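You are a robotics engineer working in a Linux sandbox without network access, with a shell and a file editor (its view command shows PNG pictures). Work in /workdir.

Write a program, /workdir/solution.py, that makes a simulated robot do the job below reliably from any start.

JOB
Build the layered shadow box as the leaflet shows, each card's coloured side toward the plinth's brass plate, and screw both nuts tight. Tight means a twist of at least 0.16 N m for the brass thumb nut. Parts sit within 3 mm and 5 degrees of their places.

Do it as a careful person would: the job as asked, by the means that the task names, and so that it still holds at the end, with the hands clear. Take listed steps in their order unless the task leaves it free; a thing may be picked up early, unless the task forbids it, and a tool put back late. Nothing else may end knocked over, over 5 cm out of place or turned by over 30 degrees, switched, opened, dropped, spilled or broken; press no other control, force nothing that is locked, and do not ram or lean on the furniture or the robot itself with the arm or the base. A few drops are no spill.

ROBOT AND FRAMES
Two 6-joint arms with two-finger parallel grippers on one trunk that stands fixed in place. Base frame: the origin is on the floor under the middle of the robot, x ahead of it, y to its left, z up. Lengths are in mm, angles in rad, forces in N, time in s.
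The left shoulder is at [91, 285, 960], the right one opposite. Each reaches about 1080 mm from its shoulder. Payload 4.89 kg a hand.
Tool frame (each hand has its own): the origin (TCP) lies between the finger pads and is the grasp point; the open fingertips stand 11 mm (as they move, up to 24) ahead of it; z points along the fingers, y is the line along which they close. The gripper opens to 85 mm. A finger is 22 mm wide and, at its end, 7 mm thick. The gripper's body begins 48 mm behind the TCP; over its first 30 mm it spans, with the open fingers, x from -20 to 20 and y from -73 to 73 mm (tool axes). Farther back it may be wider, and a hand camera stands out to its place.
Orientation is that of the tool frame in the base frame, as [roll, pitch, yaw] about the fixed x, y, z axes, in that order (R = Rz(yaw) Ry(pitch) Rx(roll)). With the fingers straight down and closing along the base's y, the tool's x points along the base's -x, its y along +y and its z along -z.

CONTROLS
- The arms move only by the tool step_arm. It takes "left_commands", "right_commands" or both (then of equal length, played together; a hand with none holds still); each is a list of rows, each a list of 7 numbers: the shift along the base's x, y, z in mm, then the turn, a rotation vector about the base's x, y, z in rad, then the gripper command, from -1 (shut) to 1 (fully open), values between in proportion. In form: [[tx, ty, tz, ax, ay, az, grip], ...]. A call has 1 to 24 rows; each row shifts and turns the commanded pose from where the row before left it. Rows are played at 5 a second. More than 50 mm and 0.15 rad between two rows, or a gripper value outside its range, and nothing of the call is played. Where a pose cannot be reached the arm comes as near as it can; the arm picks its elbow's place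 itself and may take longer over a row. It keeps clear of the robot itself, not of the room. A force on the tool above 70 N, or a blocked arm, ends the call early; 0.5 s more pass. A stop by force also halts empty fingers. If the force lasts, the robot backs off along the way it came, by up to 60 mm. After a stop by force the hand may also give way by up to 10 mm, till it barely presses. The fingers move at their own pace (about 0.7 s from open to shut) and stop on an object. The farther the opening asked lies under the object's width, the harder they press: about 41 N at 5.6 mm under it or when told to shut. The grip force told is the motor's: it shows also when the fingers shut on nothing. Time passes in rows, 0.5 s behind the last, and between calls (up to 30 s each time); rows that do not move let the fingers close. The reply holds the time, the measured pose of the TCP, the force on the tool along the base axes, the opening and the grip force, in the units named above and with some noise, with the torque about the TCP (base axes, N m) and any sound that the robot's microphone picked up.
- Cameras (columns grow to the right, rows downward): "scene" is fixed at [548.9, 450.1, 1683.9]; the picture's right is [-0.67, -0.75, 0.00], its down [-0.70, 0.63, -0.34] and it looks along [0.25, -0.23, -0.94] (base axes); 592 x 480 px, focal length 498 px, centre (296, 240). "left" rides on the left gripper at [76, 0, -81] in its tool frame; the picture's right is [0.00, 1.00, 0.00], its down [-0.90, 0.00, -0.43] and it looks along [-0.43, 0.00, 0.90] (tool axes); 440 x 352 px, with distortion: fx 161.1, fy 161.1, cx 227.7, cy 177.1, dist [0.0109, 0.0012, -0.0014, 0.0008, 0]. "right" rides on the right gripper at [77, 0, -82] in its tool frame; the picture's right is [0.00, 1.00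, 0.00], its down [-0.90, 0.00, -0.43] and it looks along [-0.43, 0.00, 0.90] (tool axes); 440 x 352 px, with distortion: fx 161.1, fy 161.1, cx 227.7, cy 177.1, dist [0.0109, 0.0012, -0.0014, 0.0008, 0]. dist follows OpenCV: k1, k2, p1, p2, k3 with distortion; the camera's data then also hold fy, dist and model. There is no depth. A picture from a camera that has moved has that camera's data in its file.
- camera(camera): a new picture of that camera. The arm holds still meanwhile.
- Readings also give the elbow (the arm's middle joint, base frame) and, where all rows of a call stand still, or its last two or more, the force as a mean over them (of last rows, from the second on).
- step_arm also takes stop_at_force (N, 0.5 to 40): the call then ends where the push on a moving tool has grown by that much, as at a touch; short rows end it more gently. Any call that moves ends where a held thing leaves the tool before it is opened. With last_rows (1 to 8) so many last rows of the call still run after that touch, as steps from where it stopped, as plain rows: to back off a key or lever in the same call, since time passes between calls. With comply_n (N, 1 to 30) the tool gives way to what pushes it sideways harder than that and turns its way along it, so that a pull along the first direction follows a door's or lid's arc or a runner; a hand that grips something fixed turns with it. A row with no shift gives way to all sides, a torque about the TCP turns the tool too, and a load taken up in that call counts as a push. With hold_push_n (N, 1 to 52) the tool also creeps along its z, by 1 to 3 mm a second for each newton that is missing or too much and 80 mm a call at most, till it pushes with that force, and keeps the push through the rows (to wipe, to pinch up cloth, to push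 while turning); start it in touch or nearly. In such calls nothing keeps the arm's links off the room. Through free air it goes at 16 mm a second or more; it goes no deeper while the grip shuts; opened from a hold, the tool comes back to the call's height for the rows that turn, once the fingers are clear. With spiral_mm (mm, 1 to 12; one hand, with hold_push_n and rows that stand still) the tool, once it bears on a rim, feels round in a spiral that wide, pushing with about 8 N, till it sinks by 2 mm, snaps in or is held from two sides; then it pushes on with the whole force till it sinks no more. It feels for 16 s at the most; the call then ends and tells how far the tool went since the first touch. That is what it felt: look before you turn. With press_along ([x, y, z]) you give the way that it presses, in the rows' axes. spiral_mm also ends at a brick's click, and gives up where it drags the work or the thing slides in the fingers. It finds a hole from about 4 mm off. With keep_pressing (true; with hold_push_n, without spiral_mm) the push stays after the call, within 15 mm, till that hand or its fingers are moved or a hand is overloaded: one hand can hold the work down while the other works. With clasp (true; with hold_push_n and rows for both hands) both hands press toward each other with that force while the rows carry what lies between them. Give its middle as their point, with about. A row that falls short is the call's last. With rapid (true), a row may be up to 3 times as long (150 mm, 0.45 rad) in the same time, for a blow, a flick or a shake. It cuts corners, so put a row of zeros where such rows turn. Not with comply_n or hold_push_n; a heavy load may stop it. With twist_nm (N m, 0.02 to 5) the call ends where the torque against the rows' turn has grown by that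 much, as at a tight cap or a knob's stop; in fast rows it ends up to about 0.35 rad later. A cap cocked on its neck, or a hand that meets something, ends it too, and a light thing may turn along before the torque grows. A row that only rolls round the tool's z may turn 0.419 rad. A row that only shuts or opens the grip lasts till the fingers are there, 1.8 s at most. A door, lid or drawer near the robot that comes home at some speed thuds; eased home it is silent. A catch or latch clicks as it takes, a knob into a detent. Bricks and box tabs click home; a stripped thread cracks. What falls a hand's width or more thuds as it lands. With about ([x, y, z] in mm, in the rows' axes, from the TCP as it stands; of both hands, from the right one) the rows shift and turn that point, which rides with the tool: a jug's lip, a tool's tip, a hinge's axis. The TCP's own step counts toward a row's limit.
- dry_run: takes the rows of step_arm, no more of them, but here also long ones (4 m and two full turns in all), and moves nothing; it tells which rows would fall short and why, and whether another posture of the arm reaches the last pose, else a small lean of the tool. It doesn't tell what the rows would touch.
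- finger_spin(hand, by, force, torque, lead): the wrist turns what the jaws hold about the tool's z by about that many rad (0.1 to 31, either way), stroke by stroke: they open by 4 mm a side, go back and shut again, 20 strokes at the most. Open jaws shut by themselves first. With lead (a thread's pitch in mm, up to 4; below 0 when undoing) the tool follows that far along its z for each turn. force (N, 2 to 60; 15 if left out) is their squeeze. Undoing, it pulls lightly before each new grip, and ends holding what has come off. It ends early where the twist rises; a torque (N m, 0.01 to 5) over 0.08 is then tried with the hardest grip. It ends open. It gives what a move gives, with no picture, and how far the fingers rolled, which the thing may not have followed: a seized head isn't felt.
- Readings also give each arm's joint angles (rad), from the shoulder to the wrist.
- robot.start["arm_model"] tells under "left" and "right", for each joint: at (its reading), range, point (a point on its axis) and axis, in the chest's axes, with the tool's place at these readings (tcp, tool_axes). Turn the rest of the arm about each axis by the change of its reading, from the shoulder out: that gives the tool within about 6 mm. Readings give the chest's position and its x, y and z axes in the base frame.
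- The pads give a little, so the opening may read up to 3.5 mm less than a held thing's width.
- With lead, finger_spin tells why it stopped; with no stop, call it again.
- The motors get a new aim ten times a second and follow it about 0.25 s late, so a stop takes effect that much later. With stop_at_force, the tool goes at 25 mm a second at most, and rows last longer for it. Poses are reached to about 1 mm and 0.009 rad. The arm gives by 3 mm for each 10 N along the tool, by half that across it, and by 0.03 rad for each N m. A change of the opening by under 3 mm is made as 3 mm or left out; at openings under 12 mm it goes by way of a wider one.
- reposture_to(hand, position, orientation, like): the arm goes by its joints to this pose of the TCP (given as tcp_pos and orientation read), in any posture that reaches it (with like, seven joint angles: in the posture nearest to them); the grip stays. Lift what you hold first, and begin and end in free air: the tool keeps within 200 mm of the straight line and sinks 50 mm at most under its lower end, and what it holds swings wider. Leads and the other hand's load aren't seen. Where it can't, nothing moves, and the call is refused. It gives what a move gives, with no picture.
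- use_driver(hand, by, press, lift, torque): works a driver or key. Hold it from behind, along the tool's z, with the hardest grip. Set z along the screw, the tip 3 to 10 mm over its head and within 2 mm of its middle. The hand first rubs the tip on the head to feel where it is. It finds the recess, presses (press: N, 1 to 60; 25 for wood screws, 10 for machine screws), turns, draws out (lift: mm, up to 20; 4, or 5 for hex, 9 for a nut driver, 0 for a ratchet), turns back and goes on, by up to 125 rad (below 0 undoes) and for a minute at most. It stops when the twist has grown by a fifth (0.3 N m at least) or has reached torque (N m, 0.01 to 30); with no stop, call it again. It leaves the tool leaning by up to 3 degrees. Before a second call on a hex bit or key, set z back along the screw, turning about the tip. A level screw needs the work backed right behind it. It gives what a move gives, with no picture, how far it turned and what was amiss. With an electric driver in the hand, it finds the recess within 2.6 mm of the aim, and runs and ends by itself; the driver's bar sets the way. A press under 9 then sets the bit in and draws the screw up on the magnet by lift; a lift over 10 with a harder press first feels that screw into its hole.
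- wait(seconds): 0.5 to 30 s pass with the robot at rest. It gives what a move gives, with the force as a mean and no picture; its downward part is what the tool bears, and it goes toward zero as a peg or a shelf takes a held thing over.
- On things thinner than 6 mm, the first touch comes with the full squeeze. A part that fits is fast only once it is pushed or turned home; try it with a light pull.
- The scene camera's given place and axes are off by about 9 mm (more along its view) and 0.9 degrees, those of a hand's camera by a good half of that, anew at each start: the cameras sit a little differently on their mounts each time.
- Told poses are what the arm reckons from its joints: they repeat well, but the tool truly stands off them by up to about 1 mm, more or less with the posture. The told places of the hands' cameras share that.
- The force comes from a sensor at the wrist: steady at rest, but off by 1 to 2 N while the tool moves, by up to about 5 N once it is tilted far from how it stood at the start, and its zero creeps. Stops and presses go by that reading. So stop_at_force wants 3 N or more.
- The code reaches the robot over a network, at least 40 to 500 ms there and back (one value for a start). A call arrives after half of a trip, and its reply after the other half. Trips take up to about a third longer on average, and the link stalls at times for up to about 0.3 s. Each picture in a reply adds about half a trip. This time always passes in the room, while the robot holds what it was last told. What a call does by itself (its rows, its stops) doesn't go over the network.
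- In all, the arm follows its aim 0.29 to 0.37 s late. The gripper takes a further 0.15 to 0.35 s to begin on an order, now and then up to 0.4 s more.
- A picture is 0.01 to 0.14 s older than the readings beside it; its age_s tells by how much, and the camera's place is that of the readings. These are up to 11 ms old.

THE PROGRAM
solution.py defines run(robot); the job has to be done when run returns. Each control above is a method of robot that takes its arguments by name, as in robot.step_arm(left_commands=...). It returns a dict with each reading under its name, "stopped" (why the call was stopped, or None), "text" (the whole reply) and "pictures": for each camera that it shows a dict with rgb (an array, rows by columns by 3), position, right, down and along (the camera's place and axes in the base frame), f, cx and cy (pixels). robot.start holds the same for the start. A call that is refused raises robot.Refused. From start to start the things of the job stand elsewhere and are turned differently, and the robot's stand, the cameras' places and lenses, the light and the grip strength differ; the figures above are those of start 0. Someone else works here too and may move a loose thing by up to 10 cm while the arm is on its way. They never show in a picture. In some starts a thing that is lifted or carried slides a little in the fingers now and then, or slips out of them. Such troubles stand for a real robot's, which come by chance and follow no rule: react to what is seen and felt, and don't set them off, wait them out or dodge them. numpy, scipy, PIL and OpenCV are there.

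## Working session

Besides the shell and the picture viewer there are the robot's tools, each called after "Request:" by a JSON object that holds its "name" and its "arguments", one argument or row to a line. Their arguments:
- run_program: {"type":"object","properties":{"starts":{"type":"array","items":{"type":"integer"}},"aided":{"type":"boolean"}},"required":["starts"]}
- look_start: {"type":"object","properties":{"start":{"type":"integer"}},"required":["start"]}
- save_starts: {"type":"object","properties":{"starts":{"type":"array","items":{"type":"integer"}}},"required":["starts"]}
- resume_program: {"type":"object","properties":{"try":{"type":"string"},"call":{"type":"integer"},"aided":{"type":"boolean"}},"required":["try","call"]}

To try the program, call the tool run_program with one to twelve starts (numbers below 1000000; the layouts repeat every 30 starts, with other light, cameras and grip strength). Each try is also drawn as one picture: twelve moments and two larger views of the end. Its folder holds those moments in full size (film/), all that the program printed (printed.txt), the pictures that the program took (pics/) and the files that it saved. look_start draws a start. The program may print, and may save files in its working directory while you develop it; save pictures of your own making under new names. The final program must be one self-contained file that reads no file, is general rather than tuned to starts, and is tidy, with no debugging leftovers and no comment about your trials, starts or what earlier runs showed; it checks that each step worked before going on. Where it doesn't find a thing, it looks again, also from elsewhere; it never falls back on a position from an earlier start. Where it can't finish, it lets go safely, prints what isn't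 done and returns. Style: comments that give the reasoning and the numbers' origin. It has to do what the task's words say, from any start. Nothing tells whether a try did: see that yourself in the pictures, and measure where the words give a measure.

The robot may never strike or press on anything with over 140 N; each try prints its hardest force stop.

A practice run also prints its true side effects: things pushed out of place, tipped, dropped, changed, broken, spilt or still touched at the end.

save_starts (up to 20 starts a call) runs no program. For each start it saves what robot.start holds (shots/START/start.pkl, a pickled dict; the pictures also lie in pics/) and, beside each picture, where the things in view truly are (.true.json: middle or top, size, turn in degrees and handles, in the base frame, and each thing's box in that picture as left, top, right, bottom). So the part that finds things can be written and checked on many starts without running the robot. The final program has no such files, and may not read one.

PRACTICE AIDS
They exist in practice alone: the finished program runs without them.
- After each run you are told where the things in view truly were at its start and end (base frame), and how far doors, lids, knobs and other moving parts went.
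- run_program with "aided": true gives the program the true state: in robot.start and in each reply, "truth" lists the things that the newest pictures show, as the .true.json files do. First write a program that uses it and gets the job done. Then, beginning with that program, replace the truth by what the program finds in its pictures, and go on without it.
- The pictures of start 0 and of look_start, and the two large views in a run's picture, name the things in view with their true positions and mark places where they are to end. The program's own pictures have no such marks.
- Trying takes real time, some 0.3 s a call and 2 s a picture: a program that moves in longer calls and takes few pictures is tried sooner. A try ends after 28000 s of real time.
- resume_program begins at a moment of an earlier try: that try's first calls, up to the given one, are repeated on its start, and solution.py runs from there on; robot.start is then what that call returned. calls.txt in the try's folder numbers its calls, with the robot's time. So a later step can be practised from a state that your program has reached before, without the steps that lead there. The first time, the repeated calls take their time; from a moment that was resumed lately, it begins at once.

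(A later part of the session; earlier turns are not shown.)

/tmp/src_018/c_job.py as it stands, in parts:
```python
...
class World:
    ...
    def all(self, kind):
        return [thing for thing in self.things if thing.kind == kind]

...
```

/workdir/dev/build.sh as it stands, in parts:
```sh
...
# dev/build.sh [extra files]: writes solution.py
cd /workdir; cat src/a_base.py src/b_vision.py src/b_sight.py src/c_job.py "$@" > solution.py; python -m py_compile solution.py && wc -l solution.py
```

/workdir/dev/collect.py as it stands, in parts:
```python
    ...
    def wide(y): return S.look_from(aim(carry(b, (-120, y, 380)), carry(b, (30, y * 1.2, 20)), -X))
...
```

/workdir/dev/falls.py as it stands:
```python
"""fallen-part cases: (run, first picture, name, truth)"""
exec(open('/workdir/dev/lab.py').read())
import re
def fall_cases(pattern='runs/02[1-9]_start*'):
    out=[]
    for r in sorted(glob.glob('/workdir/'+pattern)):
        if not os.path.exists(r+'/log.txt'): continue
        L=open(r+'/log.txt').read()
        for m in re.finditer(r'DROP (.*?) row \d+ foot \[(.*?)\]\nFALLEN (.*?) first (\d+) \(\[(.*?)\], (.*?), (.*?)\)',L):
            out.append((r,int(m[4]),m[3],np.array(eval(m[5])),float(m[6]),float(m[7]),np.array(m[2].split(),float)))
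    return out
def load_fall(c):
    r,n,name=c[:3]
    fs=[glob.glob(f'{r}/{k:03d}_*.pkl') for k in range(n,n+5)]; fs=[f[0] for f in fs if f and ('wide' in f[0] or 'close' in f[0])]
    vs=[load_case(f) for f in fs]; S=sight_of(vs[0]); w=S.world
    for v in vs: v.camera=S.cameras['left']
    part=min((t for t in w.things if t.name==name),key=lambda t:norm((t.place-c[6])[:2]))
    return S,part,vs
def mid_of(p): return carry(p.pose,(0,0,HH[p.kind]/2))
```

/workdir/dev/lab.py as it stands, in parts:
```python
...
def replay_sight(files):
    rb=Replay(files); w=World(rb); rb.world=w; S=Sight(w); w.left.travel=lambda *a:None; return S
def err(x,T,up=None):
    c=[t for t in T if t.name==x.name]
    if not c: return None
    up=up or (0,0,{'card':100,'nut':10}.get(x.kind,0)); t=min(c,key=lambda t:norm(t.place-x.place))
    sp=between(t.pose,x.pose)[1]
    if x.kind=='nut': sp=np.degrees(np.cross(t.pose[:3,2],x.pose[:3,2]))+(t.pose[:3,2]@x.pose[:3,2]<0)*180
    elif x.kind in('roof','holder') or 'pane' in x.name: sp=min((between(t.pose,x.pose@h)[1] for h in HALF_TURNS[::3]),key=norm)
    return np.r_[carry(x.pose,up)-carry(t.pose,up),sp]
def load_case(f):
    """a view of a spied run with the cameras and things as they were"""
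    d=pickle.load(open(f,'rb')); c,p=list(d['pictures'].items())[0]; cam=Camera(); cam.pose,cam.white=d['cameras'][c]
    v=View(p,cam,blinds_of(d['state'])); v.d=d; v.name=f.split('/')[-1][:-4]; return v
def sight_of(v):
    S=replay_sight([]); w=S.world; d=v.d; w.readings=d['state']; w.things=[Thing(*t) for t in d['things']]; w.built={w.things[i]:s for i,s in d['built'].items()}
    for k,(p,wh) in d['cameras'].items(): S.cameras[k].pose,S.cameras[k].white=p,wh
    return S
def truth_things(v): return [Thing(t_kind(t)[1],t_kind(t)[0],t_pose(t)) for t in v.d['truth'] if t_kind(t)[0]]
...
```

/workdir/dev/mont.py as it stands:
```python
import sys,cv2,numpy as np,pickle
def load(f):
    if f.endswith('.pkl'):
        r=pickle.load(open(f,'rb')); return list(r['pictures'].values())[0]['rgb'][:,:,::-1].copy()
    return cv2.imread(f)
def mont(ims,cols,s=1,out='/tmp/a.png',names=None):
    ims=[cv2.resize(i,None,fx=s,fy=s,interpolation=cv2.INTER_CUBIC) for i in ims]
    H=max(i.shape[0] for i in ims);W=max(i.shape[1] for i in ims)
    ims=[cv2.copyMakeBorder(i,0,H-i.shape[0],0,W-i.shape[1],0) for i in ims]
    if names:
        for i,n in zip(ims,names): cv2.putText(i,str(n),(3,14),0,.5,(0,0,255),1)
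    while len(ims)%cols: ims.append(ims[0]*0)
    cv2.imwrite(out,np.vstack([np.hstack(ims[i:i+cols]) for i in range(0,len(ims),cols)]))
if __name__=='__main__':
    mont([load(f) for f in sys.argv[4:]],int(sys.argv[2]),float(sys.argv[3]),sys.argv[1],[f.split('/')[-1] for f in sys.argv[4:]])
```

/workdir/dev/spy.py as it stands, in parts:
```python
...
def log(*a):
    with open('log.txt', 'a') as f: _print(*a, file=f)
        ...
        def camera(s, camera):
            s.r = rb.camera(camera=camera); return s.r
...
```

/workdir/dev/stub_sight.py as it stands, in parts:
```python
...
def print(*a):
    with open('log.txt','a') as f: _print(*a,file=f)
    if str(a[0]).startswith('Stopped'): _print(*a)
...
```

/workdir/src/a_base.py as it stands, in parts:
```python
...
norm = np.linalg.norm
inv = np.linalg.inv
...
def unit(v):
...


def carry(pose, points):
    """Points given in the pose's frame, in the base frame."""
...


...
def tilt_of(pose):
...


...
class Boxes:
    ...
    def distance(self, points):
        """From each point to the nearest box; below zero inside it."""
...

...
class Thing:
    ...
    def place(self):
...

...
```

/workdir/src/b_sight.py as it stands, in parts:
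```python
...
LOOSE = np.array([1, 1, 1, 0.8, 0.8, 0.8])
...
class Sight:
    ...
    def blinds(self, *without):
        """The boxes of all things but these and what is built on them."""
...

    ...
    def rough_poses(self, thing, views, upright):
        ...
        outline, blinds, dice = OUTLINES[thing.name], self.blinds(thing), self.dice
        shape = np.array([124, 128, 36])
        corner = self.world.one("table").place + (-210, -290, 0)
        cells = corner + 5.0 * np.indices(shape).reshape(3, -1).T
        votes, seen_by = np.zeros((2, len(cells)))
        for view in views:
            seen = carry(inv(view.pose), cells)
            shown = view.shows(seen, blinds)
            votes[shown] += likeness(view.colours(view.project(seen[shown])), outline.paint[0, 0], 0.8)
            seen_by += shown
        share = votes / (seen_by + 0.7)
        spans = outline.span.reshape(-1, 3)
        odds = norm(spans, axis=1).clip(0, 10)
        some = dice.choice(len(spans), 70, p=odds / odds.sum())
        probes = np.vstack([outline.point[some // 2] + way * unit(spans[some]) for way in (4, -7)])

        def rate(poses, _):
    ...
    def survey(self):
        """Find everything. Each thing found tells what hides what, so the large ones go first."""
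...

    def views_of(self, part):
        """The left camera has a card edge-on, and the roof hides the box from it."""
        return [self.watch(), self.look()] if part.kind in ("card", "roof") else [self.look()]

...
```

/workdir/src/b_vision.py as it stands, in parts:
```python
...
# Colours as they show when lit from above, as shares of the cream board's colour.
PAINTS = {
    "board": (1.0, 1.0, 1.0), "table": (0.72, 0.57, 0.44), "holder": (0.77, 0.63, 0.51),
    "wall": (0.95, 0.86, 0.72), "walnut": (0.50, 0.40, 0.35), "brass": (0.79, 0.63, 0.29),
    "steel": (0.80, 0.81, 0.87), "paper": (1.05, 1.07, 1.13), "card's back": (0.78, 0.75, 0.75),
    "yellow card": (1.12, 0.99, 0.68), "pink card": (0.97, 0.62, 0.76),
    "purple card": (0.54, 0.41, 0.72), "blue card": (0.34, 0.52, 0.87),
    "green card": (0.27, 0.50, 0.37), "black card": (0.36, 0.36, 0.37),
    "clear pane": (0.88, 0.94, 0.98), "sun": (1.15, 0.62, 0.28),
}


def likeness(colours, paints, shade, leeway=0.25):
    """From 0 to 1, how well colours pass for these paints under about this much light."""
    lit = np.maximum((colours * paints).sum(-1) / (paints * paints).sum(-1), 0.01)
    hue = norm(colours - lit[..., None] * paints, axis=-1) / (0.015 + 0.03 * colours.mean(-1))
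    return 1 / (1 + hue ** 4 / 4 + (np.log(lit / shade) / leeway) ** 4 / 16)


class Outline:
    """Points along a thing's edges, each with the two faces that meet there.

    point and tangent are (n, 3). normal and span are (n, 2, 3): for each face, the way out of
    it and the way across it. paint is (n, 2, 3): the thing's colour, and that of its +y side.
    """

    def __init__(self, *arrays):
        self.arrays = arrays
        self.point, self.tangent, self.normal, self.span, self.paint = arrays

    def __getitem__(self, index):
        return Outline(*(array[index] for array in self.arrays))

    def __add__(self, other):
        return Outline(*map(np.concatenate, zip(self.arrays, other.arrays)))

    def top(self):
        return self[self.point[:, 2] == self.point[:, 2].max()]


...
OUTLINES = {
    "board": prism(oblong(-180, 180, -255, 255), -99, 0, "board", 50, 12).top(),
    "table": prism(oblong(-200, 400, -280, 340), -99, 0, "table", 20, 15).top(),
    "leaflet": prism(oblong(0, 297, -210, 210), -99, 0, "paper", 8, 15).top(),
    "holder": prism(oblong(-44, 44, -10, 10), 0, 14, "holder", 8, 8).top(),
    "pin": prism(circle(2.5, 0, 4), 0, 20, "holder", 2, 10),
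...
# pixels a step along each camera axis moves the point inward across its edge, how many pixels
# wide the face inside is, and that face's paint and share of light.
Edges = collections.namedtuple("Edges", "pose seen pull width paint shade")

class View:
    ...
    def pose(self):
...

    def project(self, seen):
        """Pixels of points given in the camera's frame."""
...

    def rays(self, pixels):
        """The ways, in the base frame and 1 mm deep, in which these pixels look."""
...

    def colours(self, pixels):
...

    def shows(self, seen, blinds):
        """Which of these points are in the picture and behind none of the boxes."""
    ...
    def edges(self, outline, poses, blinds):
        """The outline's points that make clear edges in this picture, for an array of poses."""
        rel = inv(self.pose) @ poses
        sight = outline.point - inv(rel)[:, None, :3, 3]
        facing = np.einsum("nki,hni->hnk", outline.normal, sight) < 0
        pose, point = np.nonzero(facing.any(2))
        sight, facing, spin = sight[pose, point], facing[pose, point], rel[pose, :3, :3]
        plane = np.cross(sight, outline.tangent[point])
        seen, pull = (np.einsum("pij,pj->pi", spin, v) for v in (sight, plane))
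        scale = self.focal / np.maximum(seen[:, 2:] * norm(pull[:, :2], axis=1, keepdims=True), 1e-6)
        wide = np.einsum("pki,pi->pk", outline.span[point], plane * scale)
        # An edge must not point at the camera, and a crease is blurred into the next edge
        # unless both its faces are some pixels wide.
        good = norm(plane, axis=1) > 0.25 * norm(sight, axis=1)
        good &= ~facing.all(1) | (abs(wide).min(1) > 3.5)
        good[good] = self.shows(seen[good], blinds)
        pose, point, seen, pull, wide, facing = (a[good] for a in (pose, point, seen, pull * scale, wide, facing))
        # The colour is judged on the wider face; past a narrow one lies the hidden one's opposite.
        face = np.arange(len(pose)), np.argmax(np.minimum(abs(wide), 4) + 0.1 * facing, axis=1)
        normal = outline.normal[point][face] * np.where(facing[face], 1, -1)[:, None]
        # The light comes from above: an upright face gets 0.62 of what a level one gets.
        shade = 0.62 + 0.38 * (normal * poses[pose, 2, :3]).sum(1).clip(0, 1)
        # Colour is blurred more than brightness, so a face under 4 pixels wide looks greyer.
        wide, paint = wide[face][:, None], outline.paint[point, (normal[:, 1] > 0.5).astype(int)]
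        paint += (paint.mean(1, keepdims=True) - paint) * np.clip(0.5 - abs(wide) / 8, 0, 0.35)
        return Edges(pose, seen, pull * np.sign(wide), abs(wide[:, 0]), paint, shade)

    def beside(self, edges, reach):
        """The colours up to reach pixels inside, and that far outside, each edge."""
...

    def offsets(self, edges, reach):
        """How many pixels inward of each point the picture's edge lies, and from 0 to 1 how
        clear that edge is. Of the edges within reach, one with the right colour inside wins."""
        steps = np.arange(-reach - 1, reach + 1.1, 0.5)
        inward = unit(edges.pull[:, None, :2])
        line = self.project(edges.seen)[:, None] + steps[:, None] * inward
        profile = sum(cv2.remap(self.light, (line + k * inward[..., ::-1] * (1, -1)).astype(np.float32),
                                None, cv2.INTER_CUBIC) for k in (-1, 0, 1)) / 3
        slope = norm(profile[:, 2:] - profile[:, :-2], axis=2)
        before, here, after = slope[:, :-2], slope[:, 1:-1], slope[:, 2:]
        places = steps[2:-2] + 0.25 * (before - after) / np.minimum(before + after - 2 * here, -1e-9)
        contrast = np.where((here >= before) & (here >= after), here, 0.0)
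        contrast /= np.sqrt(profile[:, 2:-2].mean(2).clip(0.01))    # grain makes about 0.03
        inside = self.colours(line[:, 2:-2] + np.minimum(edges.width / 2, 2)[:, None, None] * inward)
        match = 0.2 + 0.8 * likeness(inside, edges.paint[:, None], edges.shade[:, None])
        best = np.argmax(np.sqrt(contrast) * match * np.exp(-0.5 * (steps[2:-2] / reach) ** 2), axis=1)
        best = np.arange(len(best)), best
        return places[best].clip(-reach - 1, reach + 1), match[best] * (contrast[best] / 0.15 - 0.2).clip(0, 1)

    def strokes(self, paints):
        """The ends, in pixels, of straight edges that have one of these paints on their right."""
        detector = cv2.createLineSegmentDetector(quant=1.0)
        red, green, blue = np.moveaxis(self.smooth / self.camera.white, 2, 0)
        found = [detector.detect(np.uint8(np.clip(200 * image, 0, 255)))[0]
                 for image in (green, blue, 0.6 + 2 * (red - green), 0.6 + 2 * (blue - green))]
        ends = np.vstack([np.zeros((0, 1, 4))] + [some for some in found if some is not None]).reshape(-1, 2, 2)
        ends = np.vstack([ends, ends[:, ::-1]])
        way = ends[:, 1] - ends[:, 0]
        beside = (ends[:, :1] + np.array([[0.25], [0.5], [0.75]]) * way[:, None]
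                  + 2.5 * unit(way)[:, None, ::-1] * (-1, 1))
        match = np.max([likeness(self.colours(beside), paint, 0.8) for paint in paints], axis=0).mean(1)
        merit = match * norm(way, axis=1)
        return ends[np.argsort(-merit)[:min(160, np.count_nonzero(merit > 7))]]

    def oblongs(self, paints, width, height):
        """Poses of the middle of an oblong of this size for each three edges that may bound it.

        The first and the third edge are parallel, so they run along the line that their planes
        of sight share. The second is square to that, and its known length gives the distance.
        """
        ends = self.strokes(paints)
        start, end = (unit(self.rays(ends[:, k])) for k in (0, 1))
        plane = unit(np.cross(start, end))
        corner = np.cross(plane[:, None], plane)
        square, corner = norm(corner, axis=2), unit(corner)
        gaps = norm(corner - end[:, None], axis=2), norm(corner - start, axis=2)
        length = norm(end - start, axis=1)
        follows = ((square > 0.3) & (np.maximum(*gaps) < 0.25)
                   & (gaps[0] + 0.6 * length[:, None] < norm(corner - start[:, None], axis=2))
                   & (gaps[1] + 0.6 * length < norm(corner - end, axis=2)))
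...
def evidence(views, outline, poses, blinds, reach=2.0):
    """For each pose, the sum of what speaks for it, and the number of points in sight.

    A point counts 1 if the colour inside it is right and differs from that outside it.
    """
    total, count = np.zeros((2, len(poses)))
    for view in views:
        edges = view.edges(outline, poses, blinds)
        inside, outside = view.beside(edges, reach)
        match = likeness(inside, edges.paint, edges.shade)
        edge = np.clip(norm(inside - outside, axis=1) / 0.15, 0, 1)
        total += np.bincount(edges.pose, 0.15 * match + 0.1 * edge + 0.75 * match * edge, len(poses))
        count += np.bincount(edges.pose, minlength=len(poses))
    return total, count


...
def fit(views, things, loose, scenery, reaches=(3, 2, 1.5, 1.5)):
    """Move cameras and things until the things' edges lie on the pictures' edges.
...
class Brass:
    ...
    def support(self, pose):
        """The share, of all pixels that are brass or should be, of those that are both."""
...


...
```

View /tmp/v.png

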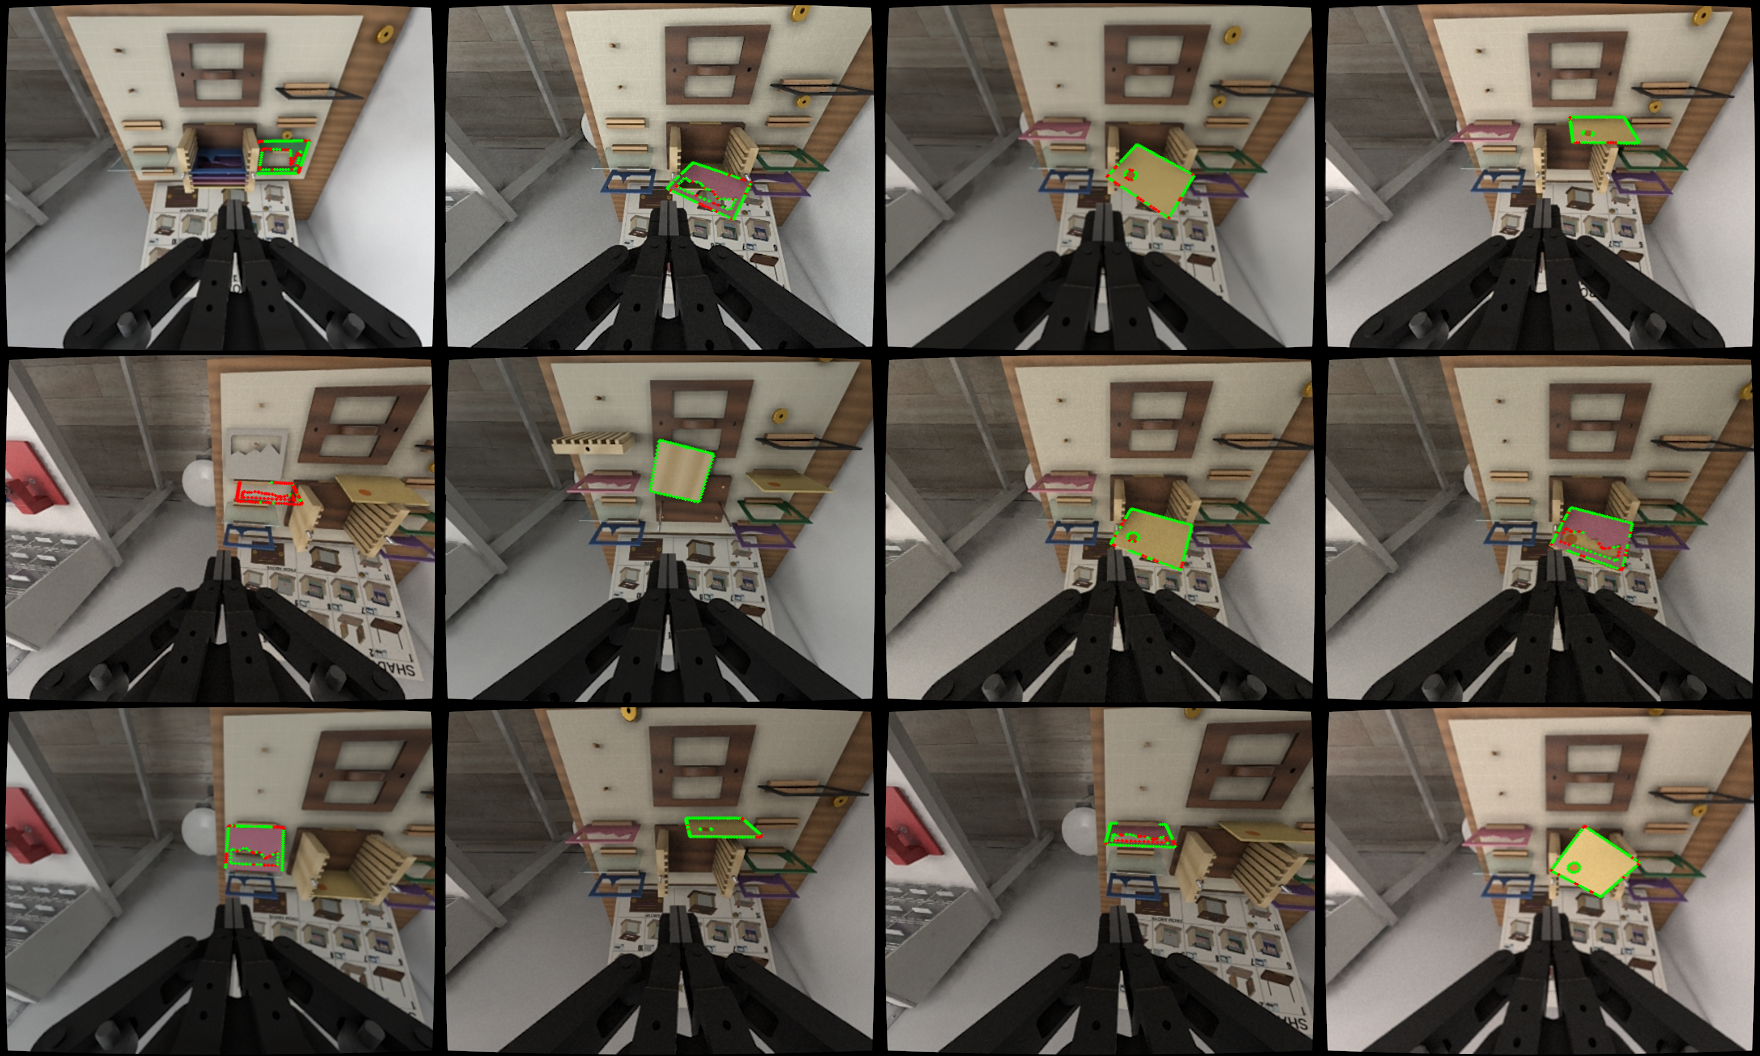

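```bash
cd /workdir; cat > /tmp/f3.py <<'EOF'
exec(open('/workdir/dev/falls.py').read())
T=pickle.load(open('/workdir/dev/fall_truth.pkl','rb'))
C=fall_cases()
S,p,vs=load_fall(C[4])
for v in vs:
    px=v.project(carry(inv(v.pose),C[4][3]+np.array([[30,0,5],[30,20,5],[30,-20,5],[-90,0,-5.]]))); print(v.colours(px).round(2).tolist())
ims=[]
for c in C:
    S,p,vs=load_fall(c); P=T[c[0],c[1]]; mid=carry(P,p.middle)
    o=OUTLINES[p.name]; size=(124,100) if p.kind=='card' else (112,101)
    s=''
    for v in vs:
        f=v.oblongs(o.paint[0],*size)
        n=P[:3,1] if p.kind=='card' else P[:3,0]
        d=norm(f[:,:3,3]-mid,axis=1)+np.degrees(np.arccos(abs(f[:,:3,1]@n).clip(0,1)))+np.degrees(np.arccos(abs(f[:,:3,2]@P[:3,2]).clip(0,1)))
        s+=f' {len(f)}:{d.min() if len(d) else 999:.0f}'
    print(c[0][-11:],c[2],s)
    v=vs[0]; im=cv2.resize((v.light**(1/2.2)*255).astype(np.uint8)[...,::-1],None,fx=2,fy=2)
    for k,(a,b) in enumerate(v.strokes(o.paint[0])): cv2.arrowedLine(im,tuple((2*a).astype(int).tolist()),tuple((2*b).astype(int).tolist()),(0,255-k,k+90),1,tipLength=.1)
    px=(2*v.project(carry(inv(v.pose),mid))).astype(int); x=int(np.clip(px[0]-170,0,540)); y=int(np.clip(px[1]-150,0,404)); ims.append(im[y:y+300,x:x+340])
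cv2.imwrite('/tmp/v.png',np.vstack([np.hstack(ims[i:i+4]) for i in range(0,len(ims),4)]))
EOF
python /tmp/f3.py
```

```text
[[0.86, 0.88, 0.94], [0.86, 0.89, 0.94], [0.88, 0.91, 0.95], [0.95, 0.95, 0.95]]
[[0.9, 0.92, 0.98], [0.89, 0.92, 0.97], [0.91, 0.93, 0.99], [0.97, 0.96, 0.96]]
[[0.89, 0.92, 0.97], [0.88, 0.91, 0.96], [0.91, 0.93, 0.99], [0.96, 0.94, 0.93]]
[[0.89, 0.91, 0.96], [0.88, 0.91, 0.95], [0.88, 0.92, 0.96], [0.9, 0.9, 0.91]]
[[0.91, 0.94, 0.99], [0.9, 0.93, 0.98], [0.91, 0.94, 0.99], [0.48, 0.41, 0.34]]
/021_start0 green card  3654:155 4312:49 3534:4 3486:4 2422:3
021_start10 pink card  2148:133 3844:6 3034:102 3460:3 2874:3
021_start12 yellow card  3312:274 4280:11 3286:5 4584:4 2486:7
021_start14 yellow card  2170:58 3642:6 2696:4 3830:3 3822:94
021_start14 pink card  3140:189 2382:123 3110:211 2810:133 3388:198
021_start19 wall  2762:7 4840:11 3850:7 6172:6 2796:15
/021_start2 yellow card  2916:236 3948:11 2530:14 2534:9 2206:3
/021_start2 pink card  1718:10 3258:3 3066:4 3786:2 2396:3
021_start20 pink card  2886:127 2888:201 2204:178 3118:114 3968:149
/021_start5 yellow card  2256:153 4504:124 2614:24 4470:3 3414:6
/021_start5 pink card  1976:9 2240:56 3926:5 4088:11 6116:5
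/021_start8 yellow card  4456:151 3376:155 3296:88 3096:177 3852:150
```

View /tmp/v.png

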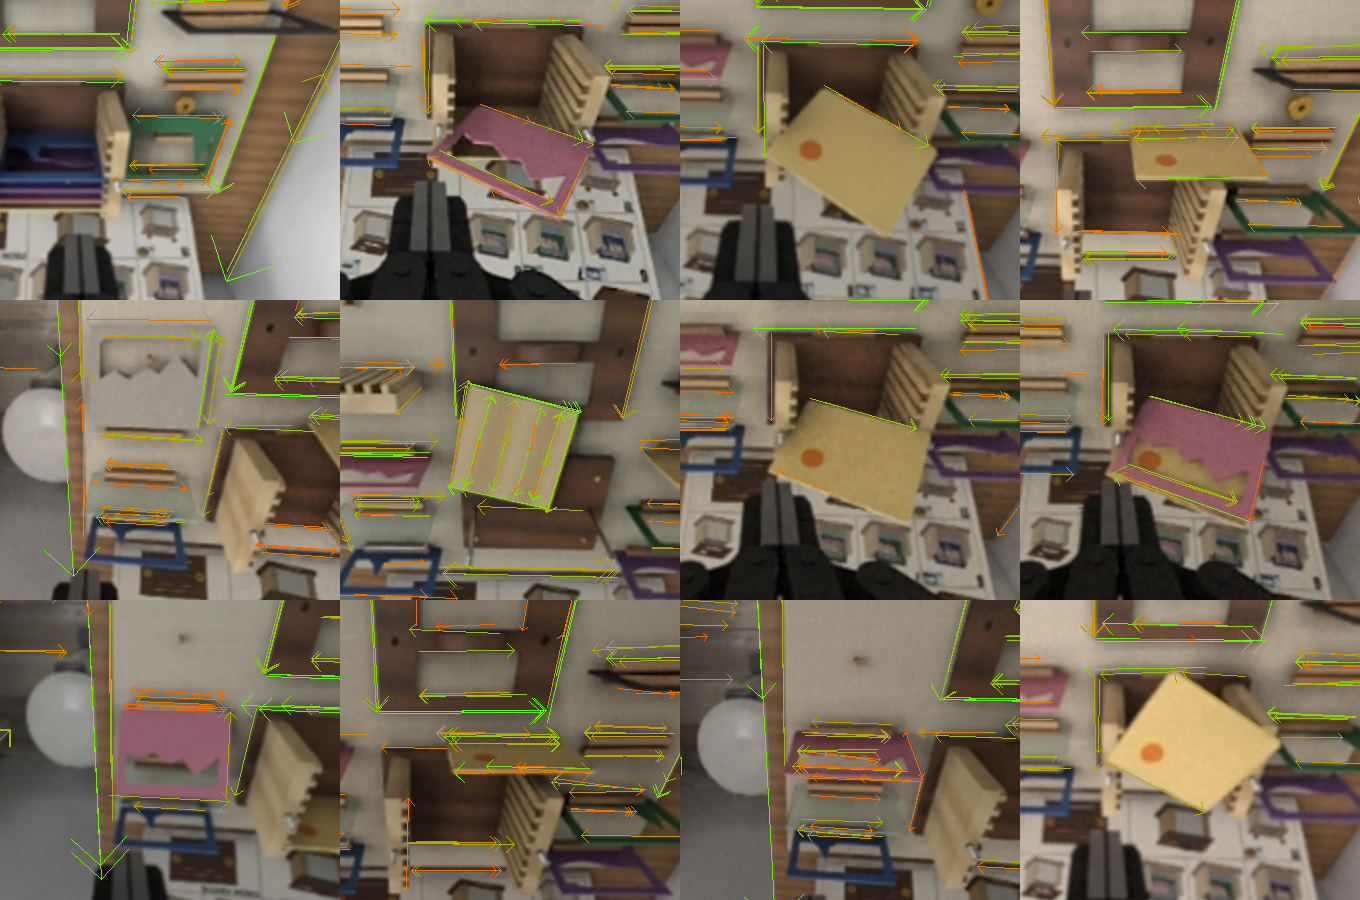

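```bash
cd /workdir; cat > /tmp/f4.py <<'EOF'
exec(open('/workdir/dev/falls.py').read())
T=pickle.load(open('/workdir/dev/fall_truth.pkl','rb'))
for c in fall_cases():
    S,p,vs=load_fall(c); P=T[c[0],c[1]]
    if p.kind!='card': continue
    pts=np.array([(x,0,z) for x in (-40,-20,0,20) for z in (6,10,14)])
    for v in vs[2:4]:
        seen=carry(inv(v.pose)@P,pts); ok=v.shows(seen,S.blinds(p))
        if ok.sum()<3: continue
        front=carry(inv(P),v.pose[:3,3])[1]<0; n=P[:3,1]*(-1 if front else 1)
        col=np.median(v.colours(v.project(seen[ok])),0); pa=np.array(PAINTS[p.name if front else "card's back"])
        print(p.name,front,n.round(1),col,col/pa,(col/pa/(col/pa)[1]))
# backs in holders
for f in sorted(glob.glob('runs/021_start*/00[245]_*.pkl'))[:0]: pass
for r in sorted(glob.glob('runs/021_start*'))[:6]:
    d=load_case(sorted(glob.glob(r+'/*.pkl'))[7]); S=sight_of(d)
    for f in sorted(glob.glob(r+'/00[0-5]*.pkl')):
        v=load_case(f); v.camera=S.cameras['left']
        for p in S.world.all('card')[:3]:
            pts=np.array([(x,0,z) for x in (-40,-20,0,20) for z in (25,35)]); P=p.pose
            seen=carry(inv(v.pose)@P,pts); ok=v.shows(seen,S.blinds(p)); e=unit(carry(inv(P),v.pose[:3,3]))
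            if ok.sum()>3 and e[1]>.15: print('back',r[-7:],p.name,np.median(v.colours(v.project(seen[ok])),0))
EOF
python /tmp/f4.py
```

```text
green card True [0. 0. 1.] [0.29 0.54 0.42] [1.08 1.09 1.14] [0.99 1.   1.05]
green card True [0. 0. 1.] [0.3  0.57 0.44] [1.13 1.14 1.19] [0.99 1.   1.04]
pink card True [-1. -0.  0.] [0.74 0.49 0.61] [0.76 0.78 0.8 ] [0.97 1.   1.02]
pink card True [-1. -0.  0.] [0.66 0.43 0.53] [0.68 0.69 0.7 ] [0.99 1.   1.02]
yellow card True [-0.9  0.   0.3] [0.99 0.91 0.63] [0.89 0.92 0.93] [0.97 1.   1.02]
yellow card True [-0.9  0.   0.3] [0.97 0.88 0.61] [0.87 0.89 0.9 ] [0.97 1.   1.01]
yellow card True [-1.   0.   0.2] [0.65 0.59 0.42] [0.58 0.6  0.62] [0.97 1.   1.04]
yellow card True [-1.   0.   0.2] [0.55 0.5  0.35] [0.49 0.5  0.51] [0.98 1.   1.01]
pink card True [-1.  0.  0.] [0.85 0.82 0.81] [0.88 1.33 1.07] [0.66 1.   0.8 ]
pink card True [-1.  0.  0.] [0.92 0.9  0.92] [0.95 1.45 1.22] [0.65 1.   0.84]
yellow card True [-1.  -0.1  0.2] [0.95 0.87 0.6 ] [0.85 0.88 0.88] [0.97 1.   1.01]
yellow card True [-1.  -0.1  0.2] [0.9  0.82 0.57] [0.81 0.83 0.83] [0.97 1.   1.  ]
pink card True [-1.  -0.1  0.3] [0.84 0.55 0.69] [0.87 0.88 0.91] [0.98 1.   1.03]
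pink card True [-1.  -0.1  0.3] [0.94 0.62 0.78] [0.97 1.   1.03] [0.97 1.   1.03]
pink card True [-0.7 -0.   0.7] [1.01 0.67 0.87] [1.04 1.09 1.15] [0.96 1.   1.06]
pink card True [-0.7 -0.   0.7] [1.07 0.72 0.92] [1.11 1.17 1.22] [0.95 1.   1.04]
yellow card True [-1.  0. -0.] [0.64 0.57 0.4 ] [0.57 0.57 0.59] [1.   1.   1.04]
yellow card True [-1.  0. -0.] [0.56 0.5  0.34] [0.5 0.5 0.5] [0.99 1.   0.99]
pink card True [-1.  0.  0.] [0.53 0.33 0.37] [0.54 0.52 0.48] [1.03 1.   0.92]
pink card True [-1.  0.  0.] [0.64 0.47 0.44] [0.66 0.75 0.57] [0.87 1.   0.76]
yellow card True [ 0. -0.  1.] [1.27 1.18 0.88] [1.14 1.2  1.29] [0.95 1.   1.08]
yellow card True [ 0. -0.  1.] [1.13 1.05 0.77] [1.01 1.06 1.13] [0.95 1.   1.06]
```

```bash
cd /workdir; cat > /tmp/f5.py <<'EOF'
exec(open('/workdir/dev/lab.py').read())
acc=collections.defaultdict(list)
for r in sorted(glob.glob('runs/018_start*')):
    fs=sorted(glob.glob(r+'/*.pkl')); k=[f for f in fs if 'confirm' in f][0]
    S=sight_of(load_case(k))
    for f in fs[:6]:
        v=load_case(f); v.camera=S.cameras['left']
        for p in S.world.things:
            if p.kind in('nut','pin','leaflet'): continue
            e=v.edges(OUTLINES[p.name],p.pose[None],S.blinds(p))
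            if not len(e.seen): continue
            g=e.width>6; ins=v.beside(e,3)[0]
            for c,pa,sh in zip(ins[g],e.paint[g],e.shade[g]):
                acc[p.name if abs(pa[1]-pa[2])>.001 or p.kind!='card' else 'back',round(sh,1)].append(c/pa)
for k in sorted(acc):
    a=np.array(acc[k]); print(k,len(a),np.median(a/a[:,1:2],0),np.percentile(a[:,1],[15,50,85]))
EOF
python /tmp/f5.py
```

```text
('black card', np.float64(0.6)) 1028 [0.97 1.   1.07] [0.43 0.5  0.6 ]
('black card', np.float64(1.0)) 36 [1.02 1.   0.99] [0.48 0.61 0.96]
('blue card', np.float64(0.6)) 85 [0.99 1.   1.  ] [0.54 0.73 0.83]
('blue card', np.float64(0.7)) 30 [1.65 1.   0.63] [1.06 1.13 1.73]
('blue card', np.float64(1.0)) 88 [1.17 1.   0.92] [0.71 0.85 1.23]
('board', np.float64(1.0)) 2369 [1. 1. 1.] [0.9  1.02 1.1 ]
('clear pane', np.float64(0.6)) 40 [1.02 1.   0.97] [0.67 0.73 0.84]
('clear pane', np.float64(1.0)) 98 [0.99 1.   1.04] [0.7  0.83 1.08]
('green card', np.float64(0.6)) 81 [1.65 1.   1.16] [0.44 0.7  1.51]
('green card', np.float64(0.7)) 50 [1.79 1.   1.12] [0.51 0.95 1.49]
('green card', np.float64(1.0)) 52 [1.25 1.   1.  ] [0.74 0.88 1.29]
('holder', np.float64(0.6)) 69 [1.01 1.   0.94] [0.5  0.6  0.67]
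('holder', np.float64(1.0)) 110 [0.98 1.   1.  ] [1.17 1.24 1.31]
('pink card', np.float64(0.6)) 333 [1. 1. 1.] [0.65 0.74 0.8 ]
('pink card', np.float64(0.9)) 41 [0.88 1.   0.94] [0.7  0.83 1.16]
('pink card', np.float64(1.0)) 95 [0.84 1.   0.99] [0.72 0.94 1.29]
('plinth', np.float64(0.6)) 1756 [0.98 1.   0.94] [0.43 0.58 1.08]
('plinth', np.float64(1.0)) 6021 [1.04 1.   1.  ] [0.89 1.06 1.2 ]
('purple card', np.float64(0.6)) 89 [0.89 1.   0.74] [0.64 0.78 2.3 ]
('purple card', np.float64(1.0)) 79 [0.95 1.   0.89] [0.79 0.9  1.2 ]
('roof', np.float64(0.6)) 80 [0.94 1.   1.07] [0.98 1.15 1.49]
('roof', np.float64(1.0)) 9473 [1.01 1.   1.04] [0.7  0.98 1.16]
('table', np.float64(0.6)) 203 [0.99 1.   1.65] [0.57 0.64 0.79]
('table', np.float64(1.0)) 1701 [0.99 1.   1.05] [0.72 0.94 1.22]
('wall', np.float64(0.6)) 4083 [1.02 1.   1.  ] [0.44 0.65 0.85]
('wall', np.float64(1.0)) 4927 [0.98 1.   1.06] [1.   1.23 1.35]
('yellow card', np.float64(0.6)) 309 [0.96 1.   1.02] [0.56 0.68 0.76]
('yellow card', np.float64(1.0)) 50 [0.98 1.   1.08] [0.59 0.74 0.89]
```

```bash
cd /workdir; cat dev/smoke.py dev/par.sh; cp -r src /tmp/src_pre_tint; cat > dev/reg.py <<'EOF'
"""regression on saved runs: survey errors, and supports of later looks. usage: reg.py runs..."""
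exec(open('/workdir/dev/lab.py').read())
for r in sys.argv[1:]:
    fs=sorted(glob.glob(r+'/*.pkl')); S=replay_sight(fs[:6]); t=time.time()
    S.look_at=lambda *a,**k:[]; S.find_nuts=lambda *a:None
    S.world.readings=pickle.load(open(fs[0],'rb'))['state']
    vs=[load_case(f) for f in fs[:6]]; T=[t for v in vs for t in truth_things(v)]
    try: S.survey()
    except Exception as e: print(r[-12:],'FAIL',repr(e)); continue
    E=np.array([abs(err(x,T)) for x in S.world.things if err(x,T) is not None])
    for v in vs: v.camera=S.cameras['left']
    sup={k:np.mean([S.support([x],vs) for x in S.world.all(k)]) for k in('board','plinth','roof','wall','card')}
    later=collections.defaultdict(list)
    for f in fs[6:]:
        if not any(k in f for k in('confirm','views_of','watch')): continue
        v=load_case(f); s=sight_of(v); v.camera=s.cameras[f[:-4].split('_')[-1]]
        for x in truth_things(v):
            if x.kind in('card','wall','roof') and x.place[2]>800 and tilt_of(x.pose)<3:
                s.world.things=[o for o in s.world.things if not(o.name==x.name and norm(o.place-x.place)<40)]+[x]
                fit([v],[x],{(x,):LOOSE},s.world.things); later[x.kind+f[-9:-4]].append(s.support([x],[v]))
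    print(r[-12:],'max',E.max(0).round(1),{k:round(float(x),2) for k,x in sup.items()},{k:round(float(np.median(x)),2) for k,x in sorted(later.items())},round(time.time()-t))
EOF
export OMP_NUM_THREADS=1 OPENBLAS_NUM_THREADS=1; R=(runs/018_start*); python dev/reg.py ${R[@]:0:5} > /tmp/r1.txt & python dev/reg.py ${R[@]:5} > /tmp/r2.txt; wait; cat /tmp/r1.txt /tmp/r2.txt | tee /tmp/reg_before.txt
```

```text
"""runs solution.py against the kinematic mock, handing out saved pictures in order (only shows crashes)"""
import sys,os,glob,pickle,tempfile
sys.path.insert(0,'/workdir/dev'); from mock import Mock
files=sorted(glob.glob(sys.argv[1]+'/*.pkl')); files=[os.path.abspath(f) for f in files]; os.chdir(tempfile.mkdtemp())
m=Mock(0,{})
def camera(camera):
    d=pickle.load(open(files.pop(0) if len(files)>1 else files[0],'rb')); d['pictures']={camera:list(d['pictures'].values())[0]}; return d
m.camera=camera
g={}; exec(open('/workdir/solution.py').read(),g); g['run'](m); os.system('cut -c1-220 log.txt | tail -%s'%(sys.argv[2] if len(sys.argv)>2 else 12))
#!/bin/bash
# runs a script twice (halves 0 and 1) in parallel
export OMP_NUM_THREADS=1 OPENBLAS_NUM_THREADS=1
s=$1; shift
python $s 0 "$@" > /tmp/o0 2>&1 & python $s 1 "$@" > /tmp/o1 2>&1; wait; cat /tmp/o0 /tmp/o1
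018_start181 max [0.9 0.8 0.  0.  0.  0.2] {'board': 0.72, 'plinth': 0.5, 'roof': 0.6, 'wall': 0.55, 'card': 0.42} {'card_left': 0.42, 'cardright': 0.68, 'roof_left': 0.0, 'roofright': 0.42, 'wall_left': 0.58} 54
018_start182 max [0.9 0.3 0.  0.  0.  0.1] {'board': 0.56, 'plinth': 0.51, 'roof': 0.62, 'wall': 0.57, 'card': 0.53} {'card_left': 0.4, 'cardright': 0.66, 'roof_left': 0.5, 'roofright': 0.42, 'wall_left': 0.67} 51
018_start184 max [0.5 0.9 0.  0.  0.  0.1] {'board': 0.81, 'plinth': 0.55, 'roof': 0.64, 'wall': 0.58, 'card': 0.54} {'card_left': 0.53, 'cardright': 0.75, 'roof_left': 0.27, 'roofright': 0.46, 'wall_left': 0.68} 53
018_start187 max [1.4 0.8 0.  0.  0.  0.1] {'board': 0.7, 'plinth': 0.53, 'roof': 0.65, 'wall': 0.59, 'card': 0.56} {'card_left': 0.55, 'cardright': 0.63, 'roof_left': 0.31, 'roofright': 0.4, 'wall_left': 0.65} 51
018_start188 max [0.7 0.6 0.  0.  0.  0.2] {'board': 0.64, 'plinth': 0.54, 'roof': 0.68, 'wall': 0.55, 'card': 0.52} {'card_left': 0.49, 'cardright': 0.75, 'roof_left': 0.55, 'roofright': 0.44, 'wall_left': 0.58} 52
018_start189 FAIL GiveUp('the wall is nowhere to be seen')
018_start193 max [1.1 0.3 0.  0.  0.  0.1] {'board': 0.67, 'plinth': 0.58, 'roof': 0.65, 'wall': 0.6, 'card': 0.57} {'card_left': 0.51, 'cardright': 0.61, 'roof_left': 0.53, 'roofright': 0.37, 'wall_left': 0.66} 53
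018_start197 max [1.  1.  0.  0.  0.  0.2] {'board': 0.7, 'plinth': 0.48, 'roof': 0.47, 'wall': 0.52, 'card': 0.44} {'card_left': 0.51, 'cardright': 0.71, 'roof_left': 0.48, 'roofright': 0.44, 'wall_left': 0.56} 50
018_start198 FAIL GiveUp("the plinth's brass plate is not in sight")
018_start199 max [0.7 0.6 0.  0.  0.  0.4] {'board': 0.6, 'plinth': 0.51, 'roof': 0.67, 'wall': 0.49, 'card': 0.51} {'card_left': 0.5, 'cardright': 0.75, 'roof_left': 0.53, 'roofright': 0.46, 'wall_left': 0.64} 51
```

```bash
cd /workdir; python - <<'EOF'
import re
p='src/b_vision.py'; s=open(p).read()
a=s.index('PAINTS = {'); b=s.index('class Outline:')
s=s[:a]+'''PAINTS = {
    "board": (1.0, 1.0, 1.0), "table": (0.72, 0.57, 0.45), "holder": (0.84, 0.70, 0.57),
    "wall": (1.04, 0.96, 0.85), "walnut": (0.50, 0.40, 0.35), "brass": (0.79, 0.63, 0.29),
    "steel": (0.78, 0.81, 0.90), "paper": (1.05, 1.07, 1.13), "card's back": (0.87, 0.89, 0.94),
    "yellow card": (1.18, 1.09, 0.80), "pink card": (1.02, 0.68, 0.88),
    "purple card": (0.57, 0.45, 0.84), "blue card": (0.36, 0.57, 1.0),
    "green card": (0.29, 0.55, 0.43), "black card": (0.32, 0.34, 0.38),
    "clear pane": (0.86, 0.94, 1.02), "sun": (1.2, 0.68, 0.33),
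}
SIDE_LIGHT = np.array([0.64, 0.62, 0.585])      # what an upright face gets: less, and warmer


def lit(paint, up):
    """How the paint shows on a face whose normal has this upward part."""
    return paint * (SIDE_LIGHT + up * (1 - SIDE_LIGHT))


def likeness(colours, expected):
    """From 0 to 1, how well colours pass for the expected ones; hue counts more than brightness."""
    light = np.maximum((colours * expected).sum(-1) / (expected * expected).sum(-1), 0.01)
    hue = norm(colours - light[..., None] * expected, axis=-1) / (0.015 + 0.03 * colours.mean(-1))
    return 1 / (1 + hue ** 4 / 4 + (2 * np.log(light)) ** 4)


'''+s[b:]
s=s.replace('''# wide the face inside is, and that face's paint and share of light.
Edges = collections.namedtuple("Edges", "pose seen pull width paint shade")''','''# wide the face inside is, and that face's colour.
Edges = collections.namedtuple("Edges", "pose seen pull width colour")''')
s=s.replace('''        # The light comes from above: an upright face gets 0.62 of what a level one gets.
        shade = 0.62 + 0.38 * (normal * poses[pose, 2, :3]).sum(1).clip(0, 1)
''','''        up = (normal * poses[pose, 2, :3]).sum(1, keepdims=True).clip(0, 1)
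''')
s=s.replace('abs(wide[:, 0]), paint, shade)','abs(wide[:, 0]), lit(paint, up))')
s=s.replace('likeness(inside, edges.paint[:, None], edges.shade[:, None])','likeness(inside, edges.colour[:, None])')
s=s.replace('likeness(inside, edges.paint, edges.shade)','likeness(inside, edges.colour)')
a=s.index('    def strokes(self'); b=s.index('        start, end = (unit(self.rays(ends')
s=s[:a]+'''    def strokes(self, paint, place):
        """The ends, in pixels, of straight edges that have this paint on their right. Those
        that are long and near the place are preferred."""
        detector = cv2.createLineSegmentDetector(quant=1.0)
        red, green, blue = np.moveaxis(self.smooth / self.camera.white, 2, 0)
        found = [detector.detect(np.uint8(np.clip(200 * image, 0, 255)))[0]
                 for image in (green, blue, 0.6 + 2 * (red - green), 0.6 + 2 * (blue - green))]
        ends = np.vstack([np.zeros((0, 1, 4))] + [some for some in found if some is not None]).reshape(-1, 2, 2)
        ends = np.vstack([ends, ends[:, ::-1]])
        way = ends[:, 1] - ends[:, 0]
        beside = self.colours(ends[:, :1] + np.array([[0.25], [0.5], [0.75]]) * way[:, None]
                              + 2.5 * unit(way)[:, None, ::-1] * (-1, 1))
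        match = np.max([likeness(beside, lit(paint, up)) for up in (0.2, 0.9)], axis=0).mean(1)
        aside = norm(np.cross(unit(self.rays(ends.mean(1))), place - self.pose[:3, 3]), axis=1)
        merit = match ** 2 * norm(way, axis=1).clip(0, 40)
        best = np.argsort(-merit / (1 + (aside / 120) ** 2))
        return ends[best[merit[best] > 4][:120]]

    def oblongs(self, ends, width, height):
        """Poses of the middle of an oblong of this size, with its -y side toward the camera,
        for each three of these strokes that may bound it.

        The first and the third edge are parallel, so they run along the line that their planes
        of sight share. The second is square to that, and its known length gives the distance.
        """
'''+s[b:]
open(p,'w').write(s)
p='src/b_sight.py'; s=open(p).read()
s=s.replace("likeness(view.colours(view.project(seen[shown])), outline.paint[0, 0], 0.8)","likeness(view.colours(view.project(seen[shown])), lit(outline.paint[0, 0], 0.5))")
open(p,'w').write(s)
EOF
grep -n "likeness\|\.paint" src/*.py
sed -i 's/v.oblongs(o.paint\[0\],\*size)/np.concatenate([v.oblongs(v.strokes(pa,p.place),*size) for pa in o.paint[0][:1+(c is C[4])]])/; s/v.strokes(o.paint\[0\])/v.strokes(o.paint[0][int(c is C[4])],p.place)/' /tmp/f3.py; python /tmp/f3.py | tail -12
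```

```text
src/b_sight.py:144:        faces = np.concatenate([view.oblongs(outline.paint[0], size[0], size[2]) for view in views[-4:]])
src/b_sight.py:174:            votes[shown] += likeness(view.colours(view.project(seen[shown])), lit(outline.paint[0, 0], 0.5))
src/b_vision.py:23:def likeness(colours, expected):
src/b_vision.py:39:        self.point, self.tangent, self.normal, self.span, self.paint = arrays
src/b_vision.py:111:        card.paint[:, 1] = PAINTS["card's back"]
src/b_vision.py:113:    return Outline(*(array @ upright.T for array in card.arrays[:4]), card.paint)
src/b_vision.py:222:        wide, paint = wide[face][:, None], outline.paint[point, (normal[:, 1] > 0.5).astype(int)]
src/b_vision.py:246:        match = 0.2 + 0.8 * likeness(inside, edges.colour[:, None])
src/b_vision.py:263:        match = np.max([likeness(beside, lit(paint, up)) for up in (0.2, 0.9)], axis=0).mean(1)
src/b_vision.py:312:        match = likeness(inside, edges.colour)
/021_start0 green card  10:1138 292:15 770:4 2064:4 2810:3
021_start10 pink card  12914:2 15400:3 10168:3 13608:3 10174:3
021_start12 yellow card  8964:4 7692:4 5686:3 5800:4 7172:3
021_start14 yellow card  2256:4 1526:4 1400:3 3428:2 1078:11
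021_start14 pink card  8124:52 6276:55 3996:62 4014:101 6352:94
021_start19 wall  3428:7 5176:7 2408:7 6896:6 4330:7
/021_start2 yellow card  10398:7 10652:5 9818:5 9360:4 8860:3
/021_start2 pink card  7526:5 10138:2 12100:4 15312:2 12502:2
021_start20 pink card  1726:5 3978:5 2416:3 3104:4 3100:2
/021_start5 yellow card  1654:9 1356:5 2724:2 2836:3 5688:3
/021_start5 pink card  1506:4 2052:5 3536:4 16084:14 14118:5
/021_start8 yellow card  4498:6 3756:2 2348:1 4938:6 2448:3
```

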